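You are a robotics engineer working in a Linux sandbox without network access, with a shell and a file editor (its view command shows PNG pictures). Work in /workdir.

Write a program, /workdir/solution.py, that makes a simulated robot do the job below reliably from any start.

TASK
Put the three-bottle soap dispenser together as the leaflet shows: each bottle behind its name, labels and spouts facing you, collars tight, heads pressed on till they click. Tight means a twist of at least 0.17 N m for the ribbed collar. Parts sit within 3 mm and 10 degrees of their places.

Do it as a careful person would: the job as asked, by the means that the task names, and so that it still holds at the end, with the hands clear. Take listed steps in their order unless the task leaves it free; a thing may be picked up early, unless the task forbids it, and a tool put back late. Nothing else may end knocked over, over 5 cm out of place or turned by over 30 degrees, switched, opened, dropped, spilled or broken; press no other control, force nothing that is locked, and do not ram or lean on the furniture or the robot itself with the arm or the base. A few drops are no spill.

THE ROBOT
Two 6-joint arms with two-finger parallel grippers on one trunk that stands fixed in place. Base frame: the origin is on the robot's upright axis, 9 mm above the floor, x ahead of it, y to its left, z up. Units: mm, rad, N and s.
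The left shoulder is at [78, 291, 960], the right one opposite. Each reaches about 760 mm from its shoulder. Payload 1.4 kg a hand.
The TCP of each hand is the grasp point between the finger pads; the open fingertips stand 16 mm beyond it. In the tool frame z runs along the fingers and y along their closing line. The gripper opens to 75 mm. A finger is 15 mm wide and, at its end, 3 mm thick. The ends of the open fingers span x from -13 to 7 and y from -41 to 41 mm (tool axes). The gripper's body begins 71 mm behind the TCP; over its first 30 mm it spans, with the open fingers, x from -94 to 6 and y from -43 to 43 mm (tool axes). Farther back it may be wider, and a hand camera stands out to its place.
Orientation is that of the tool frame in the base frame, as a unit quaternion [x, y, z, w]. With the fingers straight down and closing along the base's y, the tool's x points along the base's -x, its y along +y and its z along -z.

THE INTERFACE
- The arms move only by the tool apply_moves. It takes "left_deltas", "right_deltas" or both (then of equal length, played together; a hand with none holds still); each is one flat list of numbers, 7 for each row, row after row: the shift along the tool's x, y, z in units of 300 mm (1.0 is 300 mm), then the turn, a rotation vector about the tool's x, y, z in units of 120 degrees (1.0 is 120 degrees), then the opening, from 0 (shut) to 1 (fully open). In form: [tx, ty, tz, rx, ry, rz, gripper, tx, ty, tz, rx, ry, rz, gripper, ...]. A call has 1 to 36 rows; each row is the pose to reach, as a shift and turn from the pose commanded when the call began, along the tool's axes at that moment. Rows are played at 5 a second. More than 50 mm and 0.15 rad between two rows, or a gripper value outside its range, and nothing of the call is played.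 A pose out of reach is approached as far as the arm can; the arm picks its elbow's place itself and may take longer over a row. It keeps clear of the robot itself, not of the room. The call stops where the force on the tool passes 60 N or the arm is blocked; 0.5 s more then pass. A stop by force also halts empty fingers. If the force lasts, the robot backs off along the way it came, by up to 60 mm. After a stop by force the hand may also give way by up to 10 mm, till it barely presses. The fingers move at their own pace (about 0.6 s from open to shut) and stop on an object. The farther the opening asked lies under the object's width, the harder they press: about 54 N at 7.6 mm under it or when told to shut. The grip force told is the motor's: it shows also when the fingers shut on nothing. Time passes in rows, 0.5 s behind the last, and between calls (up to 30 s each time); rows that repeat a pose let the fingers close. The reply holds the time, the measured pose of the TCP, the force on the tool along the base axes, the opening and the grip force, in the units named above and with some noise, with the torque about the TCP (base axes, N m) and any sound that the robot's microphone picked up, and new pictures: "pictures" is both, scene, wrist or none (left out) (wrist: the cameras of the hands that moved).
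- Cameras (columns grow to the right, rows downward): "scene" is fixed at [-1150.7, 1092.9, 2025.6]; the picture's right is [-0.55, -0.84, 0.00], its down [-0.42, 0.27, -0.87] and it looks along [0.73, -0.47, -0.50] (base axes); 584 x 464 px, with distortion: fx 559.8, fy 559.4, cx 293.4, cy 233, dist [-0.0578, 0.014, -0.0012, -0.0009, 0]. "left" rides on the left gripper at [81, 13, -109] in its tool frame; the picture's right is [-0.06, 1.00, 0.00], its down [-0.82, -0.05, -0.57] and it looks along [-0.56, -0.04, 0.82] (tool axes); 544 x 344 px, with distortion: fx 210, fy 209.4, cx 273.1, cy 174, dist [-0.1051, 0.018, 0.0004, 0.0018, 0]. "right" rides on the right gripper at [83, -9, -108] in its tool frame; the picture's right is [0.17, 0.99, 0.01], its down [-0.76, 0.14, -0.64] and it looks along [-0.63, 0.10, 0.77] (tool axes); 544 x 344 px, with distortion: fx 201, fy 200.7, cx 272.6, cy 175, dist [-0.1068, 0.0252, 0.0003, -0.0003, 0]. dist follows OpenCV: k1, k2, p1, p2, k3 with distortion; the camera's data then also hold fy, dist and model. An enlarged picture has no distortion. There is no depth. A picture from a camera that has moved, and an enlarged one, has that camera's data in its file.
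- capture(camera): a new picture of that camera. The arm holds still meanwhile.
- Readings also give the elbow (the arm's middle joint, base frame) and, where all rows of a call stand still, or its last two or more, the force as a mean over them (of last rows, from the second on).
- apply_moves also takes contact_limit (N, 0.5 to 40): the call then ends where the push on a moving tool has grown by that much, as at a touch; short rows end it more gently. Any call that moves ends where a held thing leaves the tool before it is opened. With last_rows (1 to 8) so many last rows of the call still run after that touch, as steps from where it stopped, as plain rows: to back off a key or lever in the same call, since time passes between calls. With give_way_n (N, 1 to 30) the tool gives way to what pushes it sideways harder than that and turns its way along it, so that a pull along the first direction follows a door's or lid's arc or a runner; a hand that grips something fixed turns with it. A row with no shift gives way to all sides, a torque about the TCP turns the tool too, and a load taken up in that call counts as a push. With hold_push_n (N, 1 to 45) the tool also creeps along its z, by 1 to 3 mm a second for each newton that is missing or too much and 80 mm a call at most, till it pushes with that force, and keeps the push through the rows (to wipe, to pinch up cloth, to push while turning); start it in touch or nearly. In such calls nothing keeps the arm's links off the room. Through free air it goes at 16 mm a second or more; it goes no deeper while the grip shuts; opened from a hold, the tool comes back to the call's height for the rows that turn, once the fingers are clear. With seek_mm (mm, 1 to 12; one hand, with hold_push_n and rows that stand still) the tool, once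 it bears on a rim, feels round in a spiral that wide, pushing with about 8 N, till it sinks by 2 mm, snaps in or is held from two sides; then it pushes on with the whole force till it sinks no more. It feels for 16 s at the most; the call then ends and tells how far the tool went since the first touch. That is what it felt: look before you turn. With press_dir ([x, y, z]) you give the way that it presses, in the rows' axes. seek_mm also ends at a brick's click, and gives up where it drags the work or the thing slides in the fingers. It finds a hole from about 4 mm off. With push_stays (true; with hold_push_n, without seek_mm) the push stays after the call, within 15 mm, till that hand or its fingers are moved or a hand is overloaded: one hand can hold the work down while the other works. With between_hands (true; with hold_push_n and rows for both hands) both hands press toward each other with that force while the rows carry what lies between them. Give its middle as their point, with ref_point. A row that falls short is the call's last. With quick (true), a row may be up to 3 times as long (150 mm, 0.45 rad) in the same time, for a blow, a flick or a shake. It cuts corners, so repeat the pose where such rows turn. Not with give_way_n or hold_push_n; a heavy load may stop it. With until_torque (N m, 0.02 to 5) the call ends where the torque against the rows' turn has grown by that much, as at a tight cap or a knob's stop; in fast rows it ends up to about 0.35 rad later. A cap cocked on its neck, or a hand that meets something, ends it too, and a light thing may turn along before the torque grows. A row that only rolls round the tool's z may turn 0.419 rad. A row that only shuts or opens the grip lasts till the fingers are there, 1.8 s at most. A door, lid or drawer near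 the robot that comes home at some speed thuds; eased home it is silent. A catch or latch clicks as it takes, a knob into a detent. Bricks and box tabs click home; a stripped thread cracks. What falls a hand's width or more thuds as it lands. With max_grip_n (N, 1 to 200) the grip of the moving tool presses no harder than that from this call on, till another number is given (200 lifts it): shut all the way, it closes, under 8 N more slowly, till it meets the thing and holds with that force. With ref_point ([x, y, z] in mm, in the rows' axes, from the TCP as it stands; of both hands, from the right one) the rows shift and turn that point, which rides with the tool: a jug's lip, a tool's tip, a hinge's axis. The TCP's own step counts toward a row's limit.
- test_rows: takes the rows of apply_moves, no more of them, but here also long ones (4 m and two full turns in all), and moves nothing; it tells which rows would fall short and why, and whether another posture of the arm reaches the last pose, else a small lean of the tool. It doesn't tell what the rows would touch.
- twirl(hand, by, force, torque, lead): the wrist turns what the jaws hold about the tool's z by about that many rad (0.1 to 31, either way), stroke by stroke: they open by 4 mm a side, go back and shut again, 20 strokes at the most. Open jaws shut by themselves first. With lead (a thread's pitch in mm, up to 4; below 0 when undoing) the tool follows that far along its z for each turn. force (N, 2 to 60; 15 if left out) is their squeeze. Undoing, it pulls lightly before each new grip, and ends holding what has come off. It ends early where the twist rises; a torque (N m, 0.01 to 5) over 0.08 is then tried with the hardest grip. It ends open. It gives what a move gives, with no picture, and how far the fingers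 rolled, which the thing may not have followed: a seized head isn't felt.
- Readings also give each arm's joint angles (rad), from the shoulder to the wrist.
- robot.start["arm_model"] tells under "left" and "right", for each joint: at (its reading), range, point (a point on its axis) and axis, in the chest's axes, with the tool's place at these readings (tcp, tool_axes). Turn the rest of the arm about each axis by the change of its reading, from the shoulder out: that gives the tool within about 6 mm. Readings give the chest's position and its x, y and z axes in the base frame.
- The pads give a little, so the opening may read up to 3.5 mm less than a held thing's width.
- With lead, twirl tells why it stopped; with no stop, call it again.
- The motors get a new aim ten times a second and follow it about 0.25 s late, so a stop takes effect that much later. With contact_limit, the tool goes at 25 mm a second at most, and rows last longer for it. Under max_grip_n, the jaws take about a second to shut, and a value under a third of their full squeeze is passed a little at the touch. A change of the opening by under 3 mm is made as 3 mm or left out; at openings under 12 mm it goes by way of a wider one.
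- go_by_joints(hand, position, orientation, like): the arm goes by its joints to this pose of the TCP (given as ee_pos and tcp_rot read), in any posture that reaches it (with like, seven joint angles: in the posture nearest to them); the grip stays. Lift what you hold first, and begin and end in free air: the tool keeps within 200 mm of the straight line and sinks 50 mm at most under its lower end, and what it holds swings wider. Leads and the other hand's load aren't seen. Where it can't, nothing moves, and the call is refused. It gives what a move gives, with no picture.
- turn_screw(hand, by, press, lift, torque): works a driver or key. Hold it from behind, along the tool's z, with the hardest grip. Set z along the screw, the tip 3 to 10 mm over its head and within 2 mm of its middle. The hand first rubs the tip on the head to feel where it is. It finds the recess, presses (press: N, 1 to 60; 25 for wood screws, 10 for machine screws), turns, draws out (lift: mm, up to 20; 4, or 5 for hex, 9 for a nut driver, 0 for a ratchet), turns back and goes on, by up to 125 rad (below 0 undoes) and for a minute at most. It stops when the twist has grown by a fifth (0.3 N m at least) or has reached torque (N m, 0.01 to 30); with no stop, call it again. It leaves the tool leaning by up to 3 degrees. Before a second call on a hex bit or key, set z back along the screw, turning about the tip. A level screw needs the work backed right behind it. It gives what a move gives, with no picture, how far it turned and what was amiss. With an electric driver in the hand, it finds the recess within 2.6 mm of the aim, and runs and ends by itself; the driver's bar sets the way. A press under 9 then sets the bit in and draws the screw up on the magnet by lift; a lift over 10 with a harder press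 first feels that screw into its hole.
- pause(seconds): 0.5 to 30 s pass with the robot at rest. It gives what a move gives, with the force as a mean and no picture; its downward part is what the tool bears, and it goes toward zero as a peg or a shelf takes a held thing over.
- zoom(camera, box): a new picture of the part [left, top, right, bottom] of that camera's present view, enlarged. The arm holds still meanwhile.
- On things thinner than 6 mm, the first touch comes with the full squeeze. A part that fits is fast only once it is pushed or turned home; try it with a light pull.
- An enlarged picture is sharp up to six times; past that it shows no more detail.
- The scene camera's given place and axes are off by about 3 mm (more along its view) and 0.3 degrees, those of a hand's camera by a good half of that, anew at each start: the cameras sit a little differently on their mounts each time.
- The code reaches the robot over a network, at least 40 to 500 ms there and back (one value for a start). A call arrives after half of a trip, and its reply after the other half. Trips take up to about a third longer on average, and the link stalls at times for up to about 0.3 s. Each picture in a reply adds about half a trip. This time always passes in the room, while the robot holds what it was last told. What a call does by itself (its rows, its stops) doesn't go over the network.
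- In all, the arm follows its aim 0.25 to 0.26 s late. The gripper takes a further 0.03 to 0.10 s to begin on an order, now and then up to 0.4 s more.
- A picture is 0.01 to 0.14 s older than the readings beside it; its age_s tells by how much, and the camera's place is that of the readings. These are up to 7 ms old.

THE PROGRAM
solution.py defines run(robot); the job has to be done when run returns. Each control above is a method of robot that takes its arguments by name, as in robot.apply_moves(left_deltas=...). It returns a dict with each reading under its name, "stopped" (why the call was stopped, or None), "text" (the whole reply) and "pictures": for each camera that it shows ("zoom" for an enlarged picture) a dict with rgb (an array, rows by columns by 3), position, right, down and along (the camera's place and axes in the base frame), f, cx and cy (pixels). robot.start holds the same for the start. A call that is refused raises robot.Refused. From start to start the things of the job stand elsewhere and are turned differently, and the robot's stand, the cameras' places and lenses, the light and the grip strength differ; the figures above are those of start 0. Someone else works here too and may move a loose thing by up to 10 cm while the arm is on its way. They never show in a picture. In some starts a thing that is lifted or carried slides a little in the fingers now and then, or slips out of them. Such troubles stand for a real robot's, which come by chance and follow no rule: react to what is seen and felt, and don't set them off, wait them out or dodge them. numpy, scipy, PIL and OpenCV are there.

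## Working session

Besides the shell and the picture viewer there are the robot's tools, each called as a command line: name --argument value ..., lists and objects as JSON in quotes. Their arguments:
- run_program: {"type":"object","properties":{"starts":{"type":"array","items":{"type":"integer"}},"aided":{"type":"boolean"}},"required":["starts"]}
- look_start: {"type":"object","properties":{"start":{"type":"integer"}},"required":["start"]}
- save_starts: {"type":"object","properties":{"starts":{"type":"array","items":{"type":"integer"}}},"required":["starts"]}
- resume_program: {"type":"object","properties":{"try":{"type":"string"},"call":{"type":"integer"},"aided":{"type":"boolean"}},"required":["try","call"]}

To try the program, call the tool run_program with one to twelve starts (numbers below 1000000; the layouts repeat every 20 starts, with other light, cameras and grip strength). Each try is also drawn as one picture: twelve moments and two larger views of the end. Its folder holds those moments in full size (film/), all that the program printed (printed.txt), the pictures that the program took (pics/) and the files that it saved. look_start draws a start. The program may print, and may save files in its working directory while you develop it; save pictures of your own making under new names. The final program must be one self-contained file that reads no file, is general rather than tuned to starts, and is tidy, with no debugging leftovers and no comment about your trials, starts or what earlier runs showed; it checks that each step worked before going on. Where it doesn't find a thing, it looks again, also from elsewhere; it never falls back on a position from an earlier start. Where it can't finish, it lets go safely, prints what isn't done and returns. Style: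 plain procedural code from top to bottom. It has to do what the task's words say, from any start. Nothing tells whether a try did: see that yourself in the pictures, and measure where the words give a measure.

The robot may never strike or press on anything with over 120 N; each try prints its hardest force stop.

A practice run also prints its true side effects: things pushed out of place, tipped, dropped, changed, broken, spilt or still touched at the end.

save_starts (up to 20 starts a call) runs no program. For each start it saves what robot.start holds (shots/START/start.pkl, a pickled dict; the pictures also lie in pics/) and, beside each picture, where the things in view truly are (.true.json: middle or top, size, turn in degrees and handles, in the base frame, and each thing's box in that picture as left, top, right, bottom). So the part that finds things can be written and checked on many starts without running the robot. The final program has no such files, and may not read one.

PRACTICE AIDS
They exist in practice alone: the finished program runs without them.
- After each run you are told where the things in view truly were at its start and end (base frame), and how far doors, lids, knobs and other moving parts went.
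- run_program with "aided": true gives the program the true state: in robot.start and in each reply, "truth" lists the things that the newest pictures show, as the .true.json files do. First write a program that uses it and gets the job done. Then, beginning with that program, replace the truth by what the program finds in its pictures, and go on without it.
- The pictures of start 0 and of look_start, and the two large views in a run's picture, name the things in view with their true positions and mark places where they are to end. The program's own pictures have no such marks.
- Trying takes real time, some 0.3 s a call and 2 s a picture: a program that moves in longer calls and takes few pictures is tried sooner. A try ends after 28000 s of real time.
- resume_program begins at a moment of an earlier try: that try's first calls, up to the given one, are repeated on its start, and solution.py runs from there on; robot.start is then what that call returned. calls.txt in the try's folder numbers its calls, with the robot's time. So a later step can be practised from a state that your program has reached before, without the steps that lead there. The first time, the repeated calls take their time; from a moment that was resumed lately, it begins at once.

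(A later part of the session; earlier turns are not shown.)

```bash
cd /workdir && cat dev/edges.py dev/track.py
```

```text
def box(x0, x1, y0, y1, z0, z1, rounding=0.0, edges="all"):
    return {"kind": "box", "low": np.array([x0, y0, z0], float), "high": np.array([x1, y1, z1], float), "rounding": rounding, "edges": edges}


def rod(radius, z0, z1, x=0.0, rounding=0.0, edges="all"):
    return {"kind": "rod", "low": np.array([x - radius, -radius, z0], float), "high": np.array([x + radius, radius, z1], float), "rounding": rounding, "edges": edges}


def hole(radius, z, x=0.0):
    return dict(rod(radius, z, z, x), kind="hole")


def stroke(start, end, outward):
    return {"kind": "stroke", "low": np.array(start, float), "high": np.array(end, float), "outward": outward, "rounding": 0.0, "edges": "outline"}


def unit(v):
    return v / np.maximum(np.linalg.norm(v, axis=-1, keepdims=True), 1e-9)


def spread(low, high, step):
    n = int(np.clip(round((high - low) / step + 0.013), 1, 90))
    return low + (high - low) * (np.arange(n) + 0.5) / n


def shape_edges(shape, eye, step):
    """Points on the edges that a shape turns to the eye, their outward normals, and which are on its outline."""
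    r = shape["rounding"] * np.ones(3)
    low, high = shape["low"] + r, shape["high"] - r
    middle, axes = (low + high) / 2, np.eye(3)
    runs = []
    if shape["kind"] == "stroke":
        points = low + spread(0, np.linalg.norm(high - low), step)[:, None] * unit(high - low)
        return points, 0 * points + shape["outward"], 0 * points + unit(high - low), np.ones(len(points), bool)
    if shape["kind"] == "box":
        for a in range(3):
            b, c = (a + 1) % 3, (a + 2) % 3
            if high[a] - low[a] < 3:
                continue
            along = spread(low[a], high[a], step)
            for sb in (-1, 1):
                for sc in (-1, 1):
                    p = np.tile(middle + (sb * axes[b] + sc * axes[c]) * (high - middle), (len(along), 1))
                    p[:, a] = along
                    runs.append((p, sb * axes[b], sc * axes[c]))
    else:
        radius = high[1]
        angle = spread(0, 2 * np.pi, min(step / radius, 0.5))
        radial = np.stack([np.cos(angle), np.sin(angle), 0 * angle], 1)
        runs.append(([middle[0], 0, high[2]] + radius * radial, axes[2], radial))
        if shape["kind"] == "rod":
            runs.append(([middle[0], 0, low[2]] + radius * radial, -axes[2], radial))
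            flat = (eye - middle) * [1, 1, 0]
            swing = np.arccos(min(1.0, radius / max(np.linalg.norm(flat), 1e-6)))
            z = spread(low[2], high[2], step)
            for sign in (-1, 1):
                normal = rot(2, sign * swing) @ unit(flat)
                p = [middle[0], 0, 0] + radius * normal + z[:, None] * axes[2]
                runs.append((p, rot(2, 0.7) @ normal, rot(2, -0.7) @ normal))
    points, first, second = (np.concatenate([np.broadcast_to(run[k], run[0].shape) for run in runs]) for k in range(3))
    sight = unit(eye - points)
    one, two = (first * sight).sum(1), (second * sight).sum(1)
    outline = (one > 0) != (two > 0)
    keep = outline | ((one > 0) & (shape["edges"] == "all") & (r[0] < 0.6))
    if shape["kind"] == "hole":
        keep, outline = one > 0, np.zeros(len(one), bool)
    normals = unit(np.cross(np.cross(first, second), sight))
    normals *= np.where((normals * (first + second)).sum(1) < 0, -1, 1)[:, None]
    tangents = unit(np.cross(first, second))
    return (points + r * unit(r * normals))[keep], normals[keep], tangents[keep], outline[keep]


def blocked(shape, eye, points):
    """Which points the shape hides from the eye."""
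    shrink = 0.25 + 0.6 * np.asarray(shape["rounding"])
    low, high = shape["low"] + shrink, shape["high"] - shrink
    if shape["kind"] in ("hole", "stroke") or (high <= low).any():
        return np.zeros(len(points), bool)
    ray = points - eye
    ray = np.where(np.abs(ray) < 1e-6, 1e-6, ray)
    a, b = (low - eye) / ray, (high - eye) / ray
    enter, leave = np.minimum(a, b).max(1), np.maximum(a, b).min(1)
    if shape["kind"] == "rod":
        offset = eye[:2] - (low + high)[:2] / 2
        square = (ray[:, :2] ** 2).sum(1)
        nearest = -(ray[:, :2] @ offset) / square
        half = np.sqrt(np.maximum(nearest ** 2 - (offset @ offset - high[1] ** 2) / square, 0))
        enter, leave = np.maximum(enter, nearest - half), np.minimum(leave, nearest + half)
    return (enter < leave) & (enter < 1) & (leave > 0)


def hidden(things, eye, points):
    out = np.zeros(len(points), bool)
    for shapes, T in things:
        back = inv(T)
        e, p = apply(back, eye), apply(back, points)
        for shape in shapes:
            out |= blocked(shape, e, p)
    return out


def sample(image, pixels):
    pixels = np.asarray(pixels, np.float32)
    flat = pixels.reshape(-1, 2)
    pad = -len(flat) % 1000 if len(flat) else 1000
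    grid = np.vstack([flat, np.zeros((pad, 2), np.float32)]).reshape(-1, 1000, 2)
    out = cv2.remap(image, grid, None, cv2.INTER_LINEAR, borderMode=cv2.BORDER_REPLICATE)
    return out.reshape((-1,) + image.shape[2:])[:len(flat)].reshape(pixels.shape[:-1] + image.shape[2:])


def project(view, points):
    return to_pixels(view, apply(inv(view["T"]), points))


def in_sight(view, points, others=()):
    local = apply(inv(view["T"]), points)
    pixels = to_pixels(view, local)
    height, width = view["rgb"].shape[:2]
    ok = (local[:, 2] > 20) & (np.hypot(local[:, 0], local[:, 1]) < 2.2 * local[:, 2])
    ok &= (pixels > 4).all(1) & (pixels < [width - 5, height - 5]).all(1)
    ok &= sample(view["mask"], pixels) == 0
    ok[ok] = ~hidden(others, view["T"][:3, 3], points[ok])
    return ok


def model_edges(view, shapes, T, others, step):
    """The visible edges of a thing, in its own axes."""
    eye = apply(inv(T), view["T"][:3, 3])
    parts = [shape_edges(shape, eye, step) for shape in shapes if shape["edges"]]
    edges = [np.concatenate(column) for column in zip(*parts)]
    ok = in_sight(view, apply(T, edges[0]), [(shapes, T)] + list(others))
    return [column[ok] for column in edges]


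def edge_pixels(view, M, edges):
    """Where edges lie in the picture, and their outward normals there; M takes them to the camera's axes."""
    points, normals, tangents, _ = edges
    pixels = to_pixels(view, apply(M, points))
    along = unit(to_pixels(view, apply(M, points + 0.1 * tangents)) - pixels)
    across = along[:, ::-1] * [1, -1]
    outward = to_pixels(view, apply(M, points + 0.1 * normals)) - pixels
    return pixels, across * np.where((across * outward).sum(1) < 0, -1, 1)[:, None]


def find_steps(image, pixels, across, reach, signed=False):
    """The strongest steps of colour across each edge point: their offsets in pixels and their strengths."""
    offsets = np.arange(-reach - 2, reach + 2.1, 0.5)
    along = across[:, ::-1] * [1, -1]
    grid = pixels[:, None, None] + offsets[None, :, None, None] * across[:, None, None] + np.array([-2, -0.7, 0.7, 2])[:, None] * along[:, None, None]
    values = sample(image, grid).reshape(grid.shape[:3] + (-1 if len(pixels) else 1,))
    profile = values.mean(2)
    slope = (profile[:, 4:] + profile[:, 3:-1] - profile[:, 1:-3] - profile[:, :-4]) / 3
    skew = np.linalg.norm(values[:, 2:-2, 3] - values[:, 2:-2, 0], axis=-1) / 4
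    size = np.maximum(-slope[..., 0], 0) if signed else np.linalg.norm(slope, axis=-1)
    a, b, c = size[:, :-2], size[:, 1:-1], size[:, 2:]
    strength = np.where((b > a) & (b >= c), np.maximum(b - 1.5 * skew[:, 1:-1], 0), 0)
    place = offsets[3:-3] + 0.25 * np.clip((a - c) / np.minimum(a - 2 * b + c, -1e-6), -1, 1)
    best = np.argsort(-strength, axis=1)[:, :4]
    return np.take_along_axis(place, best, 1), np.take_along_axis(strength, best, 1)


def fit(jobs, sigma, reaches, x=None):
    """Finds the parameters, with prior widths sigma, that lay the models' edges on the pictures' edges.

    A job names a view, shapes, what hides them, and poses(x): the poses of the camera and of the shapes.
    Gives the parameters, their information matrix and, for each job, the edge points found and looked for.
    """
    sigma = np.asarray(sigma, float)
    x = np.zeros(len(sigma)) if x is None else np.array(x, float)
    prior = np.diag(sigma ** -2)
    for reach in reaches:
        columns = []
        for number, job in enumerate(jobs):
            camera, T = job["poses"](x)
            view, M = dict(job["view"], T=camera), inv(camera) @ T
            edges = model_edges(view, job["shapes"], T, job.get("others", ()), job.get("step") or 4 * np.linalg.norm(M[:3, 3]) / view["f"])
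            if "cue" in job:
                edges = [column[edges[3]] for column in edges]
            pixels, across = edge_pixels(view, M, edges)
            slopes = []
            for nudge in np.diag(sigma * 1e-3):
                camera, T = job["poses"](x + nudge)
                slopes.append(((to_pixels(view, apply(inv(camera) @ T, edges[0])) - pixels) * across).sum(1) / nudge.sum())
            blur = np.hypot(0.45, job.get("slack", 0.08) * view["f"] / np.linalg.norm(apply(M, edges[0]), axis=1))
            steps = find_steps(job.get("cue", view["tone"]), pixels, across, reach, "cue" in job)
            columns.append((np.array(slopes).T, blur, np.full(len(blur), number)) + steps)
        J, blur, owner, place, strength = (np.concatenate(column) for column in zip(*columns))
        trust = strength ** 2 / (strength ** 2 + 9.0) * (0.6 + 0.4 * strength / np.maximum(strength[:, :1], 1e-6))
        change, index = np.zeros(len(x)), np.arange(len(J))
        for width in (0.7, 0.5, 0.35, 0.25, 0.18, 0.18):
            scale = np.hypot(blur, width * reach)
            misses = place - (J @ change)[:, None]
            weights = trust / (1 + (misses / scale[:, None]) ** 2 / 2) ** 2
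            choice = weights.argmax(1)
            weight = weights[index, choice] / (3 * scale) ** 2
            information = J.T @ (J * weight[:, None])
            change = np.linalg.solve(information + prior, J.T @ (weight * place[index, choice]) - prior @ x)
        x = x + change
    good = (np.abs(misses[index, choice]) < 2.2 * blur) & (strength[index, choice] > 1.5)
    return x, information, np.array([(good[owner == k].sum(), (owner == k).sum()) for k in range(len(jobs))])


def shifted(T, x):
    """A pose shifted by x[:3] and turned about its own origin by x[3:], both along the outer axes."""
    return pose(expm(x[3:6]) @ T[:3, :3], T[:3, 3] + x[:3])


# What is known so far: the robot, each arm's readings, the calibration and the loose things.
STATE = {}
ARMS = {}
THINGS = []

# The calibration is one Kalman filter: the kit's place, turn and scale, then for each arm
# six joint offsets, three sags under weight and six joint plays that change as the arm moves.
BLOCK = {"left": 5, "right": 20}
OFFSET_SIGMA = [0.015, 0.018, 0.018, 0.05, 0.03, 0.035]
SAG, SAG_SIGMA = [0.0012, 0.0012, 0.005], [0.0005, 0.001, 0.004]
PLAY_SIGMA = np.array([0.003, 0.002, 0.002, 0.005, 0.005, 0.006])
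EYE = np.eye(4)


def reset(robot):
    STATE.clear()
    THINGS.clear()
    STATE.update(robot=robot, clicks=0, dice=np.random.default_rng(0))
    STATE["theta"] = np.r_[0, 0, 0, 0, 1.0, ([0] * 6 + SAG + [0] * 6) * 2]
    STATE["spread"] = np.diag(np.r_[3, 3, 3, 0.003, 0.003, (OFFSET_SIGMA + SAG_SIGMA + list(PLAY_SIGMA)) * 2] ** 2)
    ARMS.update(left={}, right={})
    take_readings(robot.start)
    for arm in ARMS.values():
        arm.update(aim=arm["q"], doubt=1.0, opening=1.0)


def to_kit(T, theta=None):
    theta = STATE["theta"] if theta is None else theta
    R = rot(2, -theta[3])
    return pose(R @ T[:3, :3], R @ (T[:3, 3] - theta[:3]) / theta[4])


def to_base(T):
    theta, T = STATE["theta"], T.copy()
    T[..., :3, 3] *= theta[4]
    return pose(rot(2, theta[3]), theta[:3]) @ T


def scale():
    return STATE["theta"][4]


def joint_error(hand, q, theta=None):
    """How far the joints truly stand from their readings."""
    part = (STATE["theta"] if theta is None else theta)[BLOCK[hand]:]
    pitch = q[..., 1:4].sum(-1)
    wrist = (0.97 + 0.52 * np.cos(q[..., 4])) * np.sin(pitch)
    elbow = wrist + 5.1 * np.sin(q[..., 1] + q[..., 2] - BEND)
    weight = np.stack([0 * pitch, elbow + 8.5 * np.sin(q[..., 1]), elbow, wrist, 0.52 * np.sin(q[..., 4]) * np.cos(pitch), 0 * pitch], -1)
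    return part[:6] + part[[6, 6, 7, 8, 8, 8]] * weight + part[9:15]


def true_pose(hand, q=None, theta=None):
    q = ARMS[hand]["q"] if q is None else q
    return fk(hand, q + joint_error(hand, q, theta))


def hand_pose(hand, q=None, theta=None, mount=EYE):
    """Where the tool, or a thing mounted on it, truly is in the kit's frame."""
    return to_kit(true_pose(hand, q, theta) @ mount, theta)


def joints_for(hand, T):
    """The joint readings at which the tool truly stands at a pose of the kit's frame."""
    q = ik(hand, to_base(T))
    return q - joint_error(hand, q - joint_error(hand, q))


def take_readings(reply):
    for hand, arm in ARMS.items():
        q, T = read_joints(reply, hand), read_pose(reply, hand)
        model, weight = fk(hand, q), np.array([6.0] * 3 + [1000.0] * 3)
        A = jacobian(hand, q) * weight[:, None]
        miss = between(model, T) * weight
        q = q + np.linalg.solve(A.T @ A + np.eye(6) / 0.0007 ** 2, A.T @ miss)
        moved = np.abs(q - arm.get("q", q))
        keep = np.ones(len(STATE["theta"]))
        play = BLOCK[hand] + 9 + np.arange(6)
        keep[play] = np.exp(-moved.sum() / 0.8 - np.minimum(moved / 0.05, 0.15))
        STATE["theta"] *= np.where(moved.sum() > 0.1, keep, 1)
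        STATE["spread"] *= np.outer(keep, keep)
        STATE["spread"][play, play] += (1 - keep[play] ** 2) * PLAY_SIGMA ** 2
        arm.update(q=q, read=T, width=reply[hand + "_gripper_width"], force=np.array(reply[hand + "_ft_force"]))


def hand_hulls(width):
    """Corners of convex pieces of the gripper, in the tool's frame."""
    tip = [(5, 0, 15.5), (-6.5, 0, 15.5), (5.5, 2.8, 15.3), (-6.5, 2.8, 15.3)]
    knee = [(5.5, 0, -11), (-26.5, 0, -11), (5.5, 7.3, -11), (-26.5, 7.3, -11)]
    root = [(5.5, 0, -72), (-88, 0, -66), (5.5, 32, -69), (-88, 25, -72)]
    reach = max(50.0, width / 2 + 30)
    hulls = [np.array([(x, y, z) for x in (-94, 7) for y in (-reach, reach) for z in (-69, -125)], float)]
    for side in (-1, 1):
        hulls += [(np.array(piece, float) + [0, width / 2, 0]) * [1, side, 1] for piece in (tip + knee, knee + root)]
    return hulls


def make_view(picture, camera=None, T=None):
    """A picture made ready for measuring: its tones, the grippers' mask and the camera's pose T in the kit's frame."""
    view = dict(picture, camera=camera, T=T, mask=np.zeros(picture["rgb"].shape[:2], np.uint8))
    view["tone"] = cv2.GaussianBlur(16 * np.sqrt(picture["rgb"].astype(np.float32) + 10), (0, 0), 0.6)
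    if camera in ARMS:
        for hand, arm in ARMS.items():
            tool = EYE if hand == camera else inv(true_pose(camera)) @ true_pose(hand)
            for corners in hand_hulls(arm["width"]):
                points = apply(inv(ARMS[camera]["mount"]) @ tool, ((corners[:, None] + corners) / 2).reshape(-1, 3))
                if hand == camera or points[:, 2].min() > 20:
                    cv2.fillConvexPoly(view["mask"], cv2.convexHull(to_pixels(view, points).round().astype(np.int32)), 1)
        margin = 2 * int(2.5 + view["f"] / 250) + 1
        view["mask"] = cv2.dilate(view["mask"], np.ones((margin, margin), np.uint8))
    return view


def calibrate_mount(hand, pictures):
    """Finds the camera's true place on the hand from the outlines of the fingers."""
    arm = ARMS[hand]
    given = inv(fk(hand, arm["q"])) @ camera_pose(pictures[0])
    lines = [((4, 0, 15.25), (-4, 0, 15.3), (0, -1, 0)), ((-8.35, 0, 13), (-27.85, 0, -13), (0, -1, 0)), ((5.5, 2.9, 14), (5.5, 7.15, -10), (0, 1, 0)),
             ((5.5, 9.3, -16), (5.5, 21.4, -45), (0, 1, 0)), ((5.5, 0.5, 15.05), (5.5, 2.2, 15.05), (1, 0, 1))]
    gap = np.array([0, arm["width"] / 2, 0])
    shapes = [stroke((a + gap) * flip, (b + gap) * flip, out * flip) for a, b, out in lines for flip in np.array([(1, -1, 1), (1, 1, 1)])]
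    views = [make_view(picture) for picture in pictures]
    jobs = [{"view": view, "shapes": shapes, "poses": lambda x: (shifted(given, x), EYE), "cue": -view["tone"].mean(2)} for view in views]
    x, _, found = fit(jobs, [2] * 3 + [0.003] * 3, [12, 6, 3, 2])
    arm["mount"] = shifted(given, x) if share(found) > 0.4 else given


def share(found):
    return found[:, 0].sum() / max(found[:, 1].sum(), 1)


def standing(skip=None):
    """Shapes and poses of all that stands on the table."""
    loose = [(SHAPES[thing["kind"]], thing["T"]) for thing in THINGS if thing is not skip and not thing.get("hand")]
    return [(MAT, EYE), (HOLDER, EYE), (RACK, EYE)] + loose


def in_hands(skip=None):
    return [(SHAPES[thing["kind"]], hand_pose(thing["hand"]) @ thing["grip"]) for thing in THINGS if thing is not skip and thing.get("hand")]


def mat_cue(view):
    return cv2.GaussianBlur(0.5 * view["tone"][..., 2] - view["tone"][..., 0], (0, 0), 0.8)


def landmark_jobs(views, camera):
    """Jobs for fit that hold the mat and what stands on it against the views; camera(x) is the pose tried."""
    jobs, others = [], standing() + in_hands()
    for view in views:
        for number, (shapes, T) in enumerate(standing()):
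            job = {"view": view, "shapes": shapes, "others": others, "slack": 0.25 if number < 3 else 1.5, "poses": lambda x, T=T: (camera(x), T)}
            if shapes is MAT:
                jobs.append(dict(job, cue=mat_cue(view), step=5))
            elif number < 3 or in_sight(view, apply(T, [shape["high"] for shape in shapes])).any():
                jobs.append(job)
    return jobs


def camera_doubt(hand):
    """Where the hand's camera should be, a root of that pose's covariance, and the filter's gain for it."""
    theta, P, mount = STATE["theta"], STATE["spread"], ARMS[hand]["mount"]
    expected = hand_pose(hand, mount=mount)
    J = np.zeros((6, len(theta)))
    for k in [*range(5), *range(BLOCK[hand], BLOCK[hand] + 15)]:
        J[:, k] = between(expected, hand_pose(hand, theta=theta + 1e-5 * np.eye(len(theta))[k], mount=mount)) / 1e-5
    root = np.linalg.cholesky(J @ P @ J.T + np.diag([0.15] * 3 + [0.0005] * 3) ** 2)
    return expected, root, P @ J.T @ inv(root).T


def locate_hand(hand, views):
    """Measures where the hand's camera stands against the kit and takes that into the calibration."""
    expected, L, gain = camera_doubt(hand)
    jobs = landmark_jobs(views, lambda x: shifted(expected, L @ x))
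    fixed = [job for job in jobs if job["slack"] < 1 and job["view"] is views[0]]
    unsure = np.linalg.norm(L[3:]) > 0.025
    x, _, found = fit(fixed, np.ones(6), [8, 4, 2])
    if unsure or share(found) < 0.6:
        wide = np.ones(6) * (1 if unsure else 3)
        for begin in np.random.default_rng(0).normal(size=(14, 6)) * wide * np.linspace(0, 1.3, 14)[:, None]:
            begin = fit(fixed[:1], wide, [30, 15, 8], begin)[0] if unsure else begin
            other, _, count = fit(fixed, wide, [10, 6, 4, 2], begin)
            if share(count) - 0.003 * (other / wide) @ (other / wide) > share(found) - 0.003 * (x / wide) @ (x / wide):
                x, found = other, count
    if share(found) < 0.5 or found[:, 0].sum() < (200 if unsure else 25):
        return False
    x, information, _ = fit(jobs, np.ones(6), [4, 2], x)
    STATE["theta"] += gain @ x
    STATE["spread"] -= gain @ (np.eye(6) - inv(np.eye(6) + information)) @ gain.T
    for view in views:
        view["T"] = shifted(expected, L @ x)
    return True


def find_kit(view, camera, sigma):
    """Looks for the mat in a view whose camera has about this pose in the base frame, and begins the calibration."""
    cell, height = 6.0, 746.0
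    xs, ys = np.arange(-300, 1300, cell), np.arange(-1200, 1200, cell)
    grid = np.stack([*np.meshgrid(xs, ys), np.full((len(ys), len(xs)), height)], -1)
    placed = dict(view, T=camera)
    flat = cv2.GaussianBlur(sample(mat_cue(view), project(placed, grid)), (0, 0), 1.3)
    seen = cv2.erode(in_sight(placed, grid.reshape(-1, 3)).reshape(flat.shape).astype(np.uint8), np.ones((5, 5), np.uint8))
    dy, dx = np.gradient(flat)
    dx, dy = (d * seen / (np.hypot(dx, dy) + 2.0) for d in (dx, dy))
    peaks = []
    for yaw in np.radians(np.arange(-170, -10, 2.0)):
        kernels = np.zeros((2, 171, 171), np.float32)
        corners = np.array([(-1, -1), (1, -1), (1, 1), (-1, 1), (-1, -1)]) * MAT[0]["high"][:2] @ rot(2, yaw)[:2, :2].T * 0.97 / cell
        for a, b in zip(corners, corners[1:]):
            for kernel, inward in zip(kernels, unit(b - a)[::-1] * [-1, 1]):
                cv2.line(kernel, (a + 85).round().astype(int), (b + 85).round().astype(int), float(inward))
        score = sum(cv2.filter2D(d, -1, kernel, borderType=cv2.BORDER_CONSTANT) for d, kernel in zip((dx, dy), kernels))
        _, top, _, (column, row) = cv2.minMaxLoc(score)
        peaks.append((top / np.hypot(*kernels).sum(), xs[column], ys[row], yaw))
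    tries = []
    for _, x, y, yaw in sorted(peaks, reverse=True)[:8]:
        def placing(p, begin=np.array([x, y, height, yaw, 0.97])):
            return to_kit(shifted(camera, p[5:]), begin + p[:5])
        widths = np.array([30, 30, 12, 0.05, 0.03] + [sigma[0]] * 3 + [sigma[1]] * 3)
        jobs = landmark_jobs([view], placing)
        p, information, found = fit(jobs, widths, [4, 2], fit(jobs[:1], widths, [16, 8, 4])[0])
        tries.append((share(found[:1]) + share(found[1:]), [x, y, height, yaw, 0.97] + p[:5], inv(information + np.diag(widths ** -2)), placing(p)))
    quality, kit, covariance, T = max(tries, key=lambda entry: entry[0])
    if quality < 0.9:
        return False
    STATE["theta"][:5] = kit
    STATE["spread"][:5, :5] += covariance[:5, :5]
    view["T"] = T
    return True
```

```bash
cd /workdir && cat dev/plan.py dev/move.py
```

```text
# The point of the finger pads that meets a part, and what else there is to keep clear of.
PAD = np.array([-1.0, 0.0, 8.5])
TABLE = [box(-2000, 2000, -2000, 2000, -500, 0), box(-500, 500, 200, 500, 0, 290), box(-900, -490, -100, 500, 0, 80)]
TRUNK = [box(-300, 140, -410, 410, 810, 910), box(-300, 70, -110, 110, 0, 1700)]
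JOINT_MARGIN = np.array([0.1, 0.1, 0.3, 0.05, 0.15, 0.08])
LEANS = np.arange(-0.5, 1.65, 0.1)

# Ways to take each kind of part: the point held, the heading, the width there, the opening before, and whether
# the part can be mounted so. Each is repeated round the part's axis so many times. LIFT frees a part from its seat.
HOLDS = {
    "bottle": (36, [((0, 0, 113), 0, 23, 46, True)]),
    "plate": (2, [((x, 0, 5), 0, 40, 58, True) for x in (-34, 34)] + [((x, 0, z), np.pi / 2, 46, 63, False) for x in (-34, 34) for z in (7, 10.5)]),
    "stem": (36, [((0, 0, 119), 0, 13.4, 36, True)]),
    "collar": (36, [((0, 0, 11.5), 0, 34, 50, True)]),
    "head": (36, [((0, 0, 16), 0, 26, 44, True)]),
}
LIFT = {"bottle": 60, "plate": 45, "stem": 125, "collar": 60, "head": 45}
BEST_LEAN = {"bottle": 0.2, "plate": 0.3, "stem": 0.5, "collar": 0.35, "head": 0.25}
REGRIP_COST = 1.5


def hand_balls(hand, width):
    """Balls (x, y, z, radius) that cover the hand, in the tool's frame and the kit's units."""
    blade = [(14, 1.6, (4, -5)), (7, 2.2, (3.5, -3, -10.5)), (-1, 2.9, (3, -6, -16)), (-10, 3.6, (2, -10, -22)),
             (-22, 6, (0, -14, -29)), (-37, 9, (-3, -20, -42)), (-55, 13, (-7, -34, -62))]
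    balls = [(x, side * (width / 2 + r), z, r) for z, r, xs in blade for x in xs for side in (-1, 1)]
    balls += [(x, y, -88, 18) for x in (-10, -44, -78) for y in (-32, 0, 32)]
    balls += [(-44, 0, -125, 38), (-44, 0, -170, 42), (20, 0, -135, 18), (55, 0, -135, 18), (*apply(ARMS[hand]["mount"], (0, 0, -22)), 24)]
    return np.array(balls) / scale()


def part_balls(kind, T):
    """Small balls on a grid through a part."""
    grids = [np.meshgrid(*[np.linspace(a, b, int((b - a) / 16) + 2) for a, b in zip(shape["low"] + 2, shape["high"] - 2)])
             for shape in SHAPES[kind] if shape["kind"] != "hole"]
    points = apply(T, np.vstack([np.stack(grid, -1).reshape(-1, 3) for grid in grids]))
    return np.c_[points, np.full(len(points), 2.0)]


def obstacles(skip=None):
    trunk = [dict(shape, low=shape["low"] / scale(), high=shape["high"] / scale()) for shape in TRUNK]
    return [(TABLE, EYE), (trunk, to_kit(EYE))] + standing(skip)[1:]


def gaps(tools, balls, things):
    """For each tool pose and each ball, the room left to the nearest of the things."""
    points = balls[:, :3] @ np.swapaxes(tools[..., :3, :3], -1, -2) + tools[..., None, :3, 3]
    least = np.full(points.shape[:-1], np.inf)
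    for shapes, T in things:
        local = apply(inv(T), points)
        for shape in shapes:
            if shape["kind"] != "hole":
                offset, half = np.abs(local - (shape["low"] + shape["high"]) / 2), (shape["high"] - shape["low"]) / 2
                x, y, z = np.moveaxis(np.maximum(offset - half, 0), -1, 0)
                flat = np.hypot(x, y) if shape["kind"] == "box" else np.maximum(np.hypot(offset[..., 0], offset[..., 1]) - half[1], 0)
                least = np.minimum(least, np.hypot(flat, z))
    return least - balls[:, 3]


def strain(hand, tools):
    """How awkward tool poses are for an arm: infinite where it can't take them."""
    q = joints_for(hand, tools)
    room = np.minimum(q - LOW, HIGH - q) - JOINT_MARGIN
    cost = ([0, 0.5, 3, 1, 1, 1] * np.exp(-np.maximum(room, 0) / [0.2, 0.2, 0.3, 0.15, 0.3, 0.2])).sum(-1)
    return np.where((room > 0).all(-1), cost + 0.3 * q[..., 4] ** 2 + 0.15 * q[..., 5] ** 2, np.inf)


def crowding(hand, tools, opening, things):
    """What it costs that the hand comes near things: infinite where it would touch."""
    balls = hand_balls(hand, opening * scale())
    room = (gaps(tools, balls, things) - np.clip((10 - balls[:, 2]) / 12, 0.3, 4)) / np.clip(-balls[:, 2] / 10, 2, 8)
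    return np.where(room.min(-1) > 0, 2 * np.exp(-np.maximum(room.min(-1), 0)), np.inf)


def holds(kind):
    """All ways to hold a part: the tool's poses in its frame, by turn and by way, and for each way its data."""
    count, ways = HOLDS[kind]
    ways = [{"tool": pose(facing(heading, lean), point) @ pose(p=-PAD / scale()), "lean": lean, "width": width, "opening": opening, "mounts": mounts}
            for point, heading, width, opening, mounts in ways for lean in LEANS]
    turns = np.array([pose(rot(2, 2 * np.pi * k / count)) for k in range(count)])
    return turns[:, None] @ np.array([way["tool"] for way in ways]), ways


def hold_costs(hand, thing, T):
    """The cost of each way to hold a part at this pose, and to come to it from above."""
    tools, ways = holds(thing["kind"])
    tools = T @ tools
    costs = np.maximum(strain(hand, tools), 0.5 * strain(hand, raised(tools, LIFT[thing["kind"]])))
    for opening in {way["opening"] for way in ways}:
        chosen = np.isfinite(costs) & [way["opening"] == opening for way in ways]
        costs[chosen] += np.max([crowding(hand, raised(tools[chosen], rise), opening, obstacles(thing)) for rise in (0, 20, 45)], 0)
    return costs + [(way["lean"] - BEST_LEAN[thing["kind"]]) ** 2 for way in ways]


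def by_turn(first, second):
    """Costs of taking a part at one pose and leaving it at another, for each turn about its axis on the way."""
    return np.array([first + np.roll(second, -k, 0) for k in range(len(first))])


def resting_places(thing):
    """Where a part can be put down to be taken anew."""
    if thing["kind"] == "plate":
        return [pose(p=(x, 0, NECK_Z)) for x in (-PITCH / 2, PITCH / 2)]
    if thing["kind"] == "stem":
        return []
    places = np.array([pose(p=(x, y, 0)) for x in range(-300, 301, 60) for y in (-115, -40)])
    return list(places[gaps(places, np.array([[0, 0, 10, 50.0]]), standing(thing)[1:])[:, 0] > 0])


def plan_move(thing, goal):
    """The next move that brings a part to its goal, or to a resting place from which it gets there better."""
    kind = thing["kind"]
    tools, ways = holds(kind)
    count = len(tools)
    own = np.array([crowding("left", tools[:, k], way["width"] + 6, [(SHAPES[kind], EYE)]) for k, way in enumerate(ways)]).T
    own = np.where(np.isfinite(own) | [not way["mounts"] and way["lean"] < 0.85 for way in ways], 0, np.inf)
    fits = np.where((np.arange(count) == 0) | (kind not in ("bottle", "head")), 0, np.inf)
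    take = {hand: hold_costs(hand, thing, thing["T"]) + own for hand in ARMS}
    give = {hand: 2 * hold_costs(hand, thing, goal) + own + [0 if way["mounts"] else np.inf for way in ways] for hand in ARMS}
    plans = [(by_turn(take[hand], give[hand]) + fits[:, None, None], hand, goal) for hand in ARMS]
    if min(plan[0].min() for plan in plans) > REGRIP_COST:
        for place in resting_places(thing):
            rest = {hand: hold_costs(hand, thing, place) for hand in ARMS}
            onward = np.min([by_turn(give[hand], rest[hand]).min((1, 2)) for hand in ARMS], 0)
            onward = by_turn(fits, onward).min(1) + REGRIP_COST * (1 + thing.get("rests", 0))
            plans += [(by_turn(take[hand], rest[hand]) + onward[:, None, None], hand, place) for hand in ARMS]
    costs, hand, place = min(plans, key=lambda plan: plan[0].min())
    turn, heading, way = np.unravel_index(costs.argmin(), costs.shape)
    return dict(ways[way], cost=costs.min(), hand=hand, tool=tools[heading, way], last=place is goal, to=place @ pose(rot(2, 2 * np.pi * turn / count)))


# How far each joint trails its command through friction, and how stiff it is (N mm per rad).
FRICTION = np.array([0.003, 0.014, 0.010, 0.010, 0.007, 0.008])
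STIFFNESS = np.array([80e3, 75e3, 80e3, 10e3, 10e3, 10e3])


class Failed(Exception):
    """A step that has not worked."""


def call(name, **arguments):
    reply = getattr(STATE["robot"], name)(**arguments)
    if "left_ee_pos" in reply:
        take_readings(reply)
    STATE["clicks"] += any(sound in reply["text"].partition("heard")[2] for sound in ("snap", "click"))
    return reply


def divide(hand, path, pace):
    """Cuts a path of joint angles into rows."""
    rows = []
    for a, b in zip(path, path[1:]):
        rates = np.array([jacobian(hand, q) @ (b - a) for q in np.linspace(a, b, 3)])
        count = np.ceil(max(np.linalg.norm(rates[:, :3], axis=1).max() / pace, np.linalg.norm(rates[:, 3:], axis=1).max() / 0.135, 1))
        rows += list(np.linspace(a, b, int(count) + 1)[1:])
    return rows


def play(hand, path, opening=None, pace=45.0, **options):
    """Commands the arm through a path of joint angles and gives the last reply."""
    arm = ARMS[hand]
    if opening is not None:
        arm["opening"] = min(opening * scale() / 75, 1.0)
    rows = divide(hand, [arm["aim"], *path], pace)
    for begin in range(0, len(rows), 36):
        deltas, origin = [], inv(fk(hand, arm["aim"]))
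        for q in rows[begin:begin + 36]:
            step = between(EYE, origin @ fk(hand, q))
            deltas += [*step[:3] / 300, *step[3:] / np.radians(120), arm["opening"]]
        reply = call("apply_moves", **{hand + "_deltas": [float(value) for value in deltas]}, **options)
        if reply["stopped"]:
            arm.update(aim=arm["q"], doubt=1.0)
            raise Failed(reply["stopped"])
        arm["aim"] = q
    return reply


def straight(hand, T, pace=10.0, start=None):
    """Joint angles along a straight way to a pose, each a little ahead so as to make up for friction."""
    start = hand_pose(hand) if start is None else start
    way = between(start, T)
    count = int(max(np.linalg.norm(way[:3]) / pace, np.linalg.norm(way[3:]) / 0.1)) + 1
    path = joints_for(hand, np.array([shifted(start, way * k / count) for k in range(count + 1)]))
    return list(np.clip(path[1:], LOW + 0.02, HIGH - 0.02) + FRICTION * np.tanh(np.diff(path, axis=0) / 0.0005))


def quiver(q):
    """A fading tremor about some joint angles, after which friction leaves the joints right at them."""
    return [q + FRICTION * [1, 1, -1, 1, 1, 1] * size * (-1) ** k for k, size in enumerate(np.linspace(3, 1, 8))] + [q]


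def settle(hand, T, path=None, **options):
    """Brings the tool to rest at a pose in free air, and learns how far its command is off."""
    arm, q = ARMS[hand], joints_for(hand, T)
    play(hand, (straight(hand, T) if path is None else path) + quiver(q), **options)
    arm["aim"] = q + arm["doubt"] * (arm["q"] - q)
    arm["doubt"] = max(arm["doubt"] / (1 + arm["doubt"]), 0.25)


def arm_shapes(hand, q, radius):
    T, points, _ = chain(hand, q)
    ends = [*points[1:5], T[:3, 3]]
    return [([rod(radius, -radius / 2, np.linalg.norm(b - a) / scale() + radius / 2)], to_kit(pose(Rotation.align_vectors(b - a, [0, 0, 1])[0].as_matrix(), a)))
            for a, b in zip(ends, ends[1:])]


def other(hand):
    return "left" if hand == "right" else "right"


def travel(hand, T, **options):
    """Takes the tool to a pose: straight up as far as needed, across, and straight down."""
    arm = ARMS[hand]
    balls = np.vstack([hand_balls(hand, arm["width"])] + [part_balls(thing["kind"], thing["grip"]) for thing in THINGS if thing.get("hand") == hand])
    things = obstacles() + arm_shapes(other(hand), ARMS[other(hand)]["q"], 70)
    ways = []
    for height in range(0, 381, 30):
        ends = [raised(end, max(height - end[2, 3], 0)) for end in (hand_pose(hand), T)]
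        across = list(np.clip(joints_for(hand, np.array(ends)), LOW + 0.02, HIGH - 0.02))
        room = gaps(np.array([hand_pose(hand, q) for q in across[:1] + divide(hand, across, 15)]), balls, things).min()
        ways.append((room, ends, across))
        if room > 22:
            break
    _, ends, across = max(ways, key=lambda way: way[0])
    if _ < 22: note('  TIGHT WAY', hand, _, ends[0][:3, 3], ends[1][:3, 3])  #dev
    arm["doubt"] = max(arm["doubt"], 0.7)
    settle(hand, T, straight(hand, ends[0], 30) + across + straight(hand, T, 25, ends[1]), **options)


def viewpoint(hand, point, distances, busy=(), penalty=lambda eyes: 0):
    """A free pose from which the hand's camera sees a point, clear of the other arm at the given joint angles."""
    eye, sight = ARMS[hand]["mount"][:3, 3] / scale(), np.array([-np.sin(0.3), 0, np.cos(0.3)])
    tools = np.array([pose(facing(heading, lean), point) @ pose(p=-eye - distance * sight)
                      for heading in np.radians(np.arange(0, 360, 7.5)) for lean in np.arange(-0.3, 1.0, 0.1) for distance in distances])
    costs = strain(hand, tools) + penalty(tools[:, :3, :3] @ eye + tools[:, :3, 3] - point)
    things = obstacles() + [link for q in (ARMS[other(hand)]["q"], *busy) for link in arm_shapes(other(hand), q, 110)]
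    able = np.isfinite(costs)
    costs[able] += np.maximum(40 - gaps(tools[able], hand_balls(hand, 75), things).min(-1), 0)
    return tools[costs.argmin()]


def park(hand):
    q = np.array([-0.7 * SIDE[hand], 0, 1.7, 1.3, 0, 0])
    if np.abs(ARMS[hand]["q"] - q).max() > 0.1:
        travel(hand, hand_pose(hand, q))


def bearing(hand, q, point, push, twist=0.0):
    """How much farther to command the joints so that the tool pushes down at a point (N) and twists clockwise (N m)."""
    J = jacobian(hand, q + joint_error(hand, q), to_base(pose(p=point))[:3, 3])
    return -(push * J[2] + 1000 * twist * J[5]) / STIFFNESS


def squeeze(hand, opening, force=200):
    """Opens or shuts the fingers while the arm rests."""
    return play(hand, [ARMS[hand]["aim"]] * 3, opening, max_grip_n=force)
```

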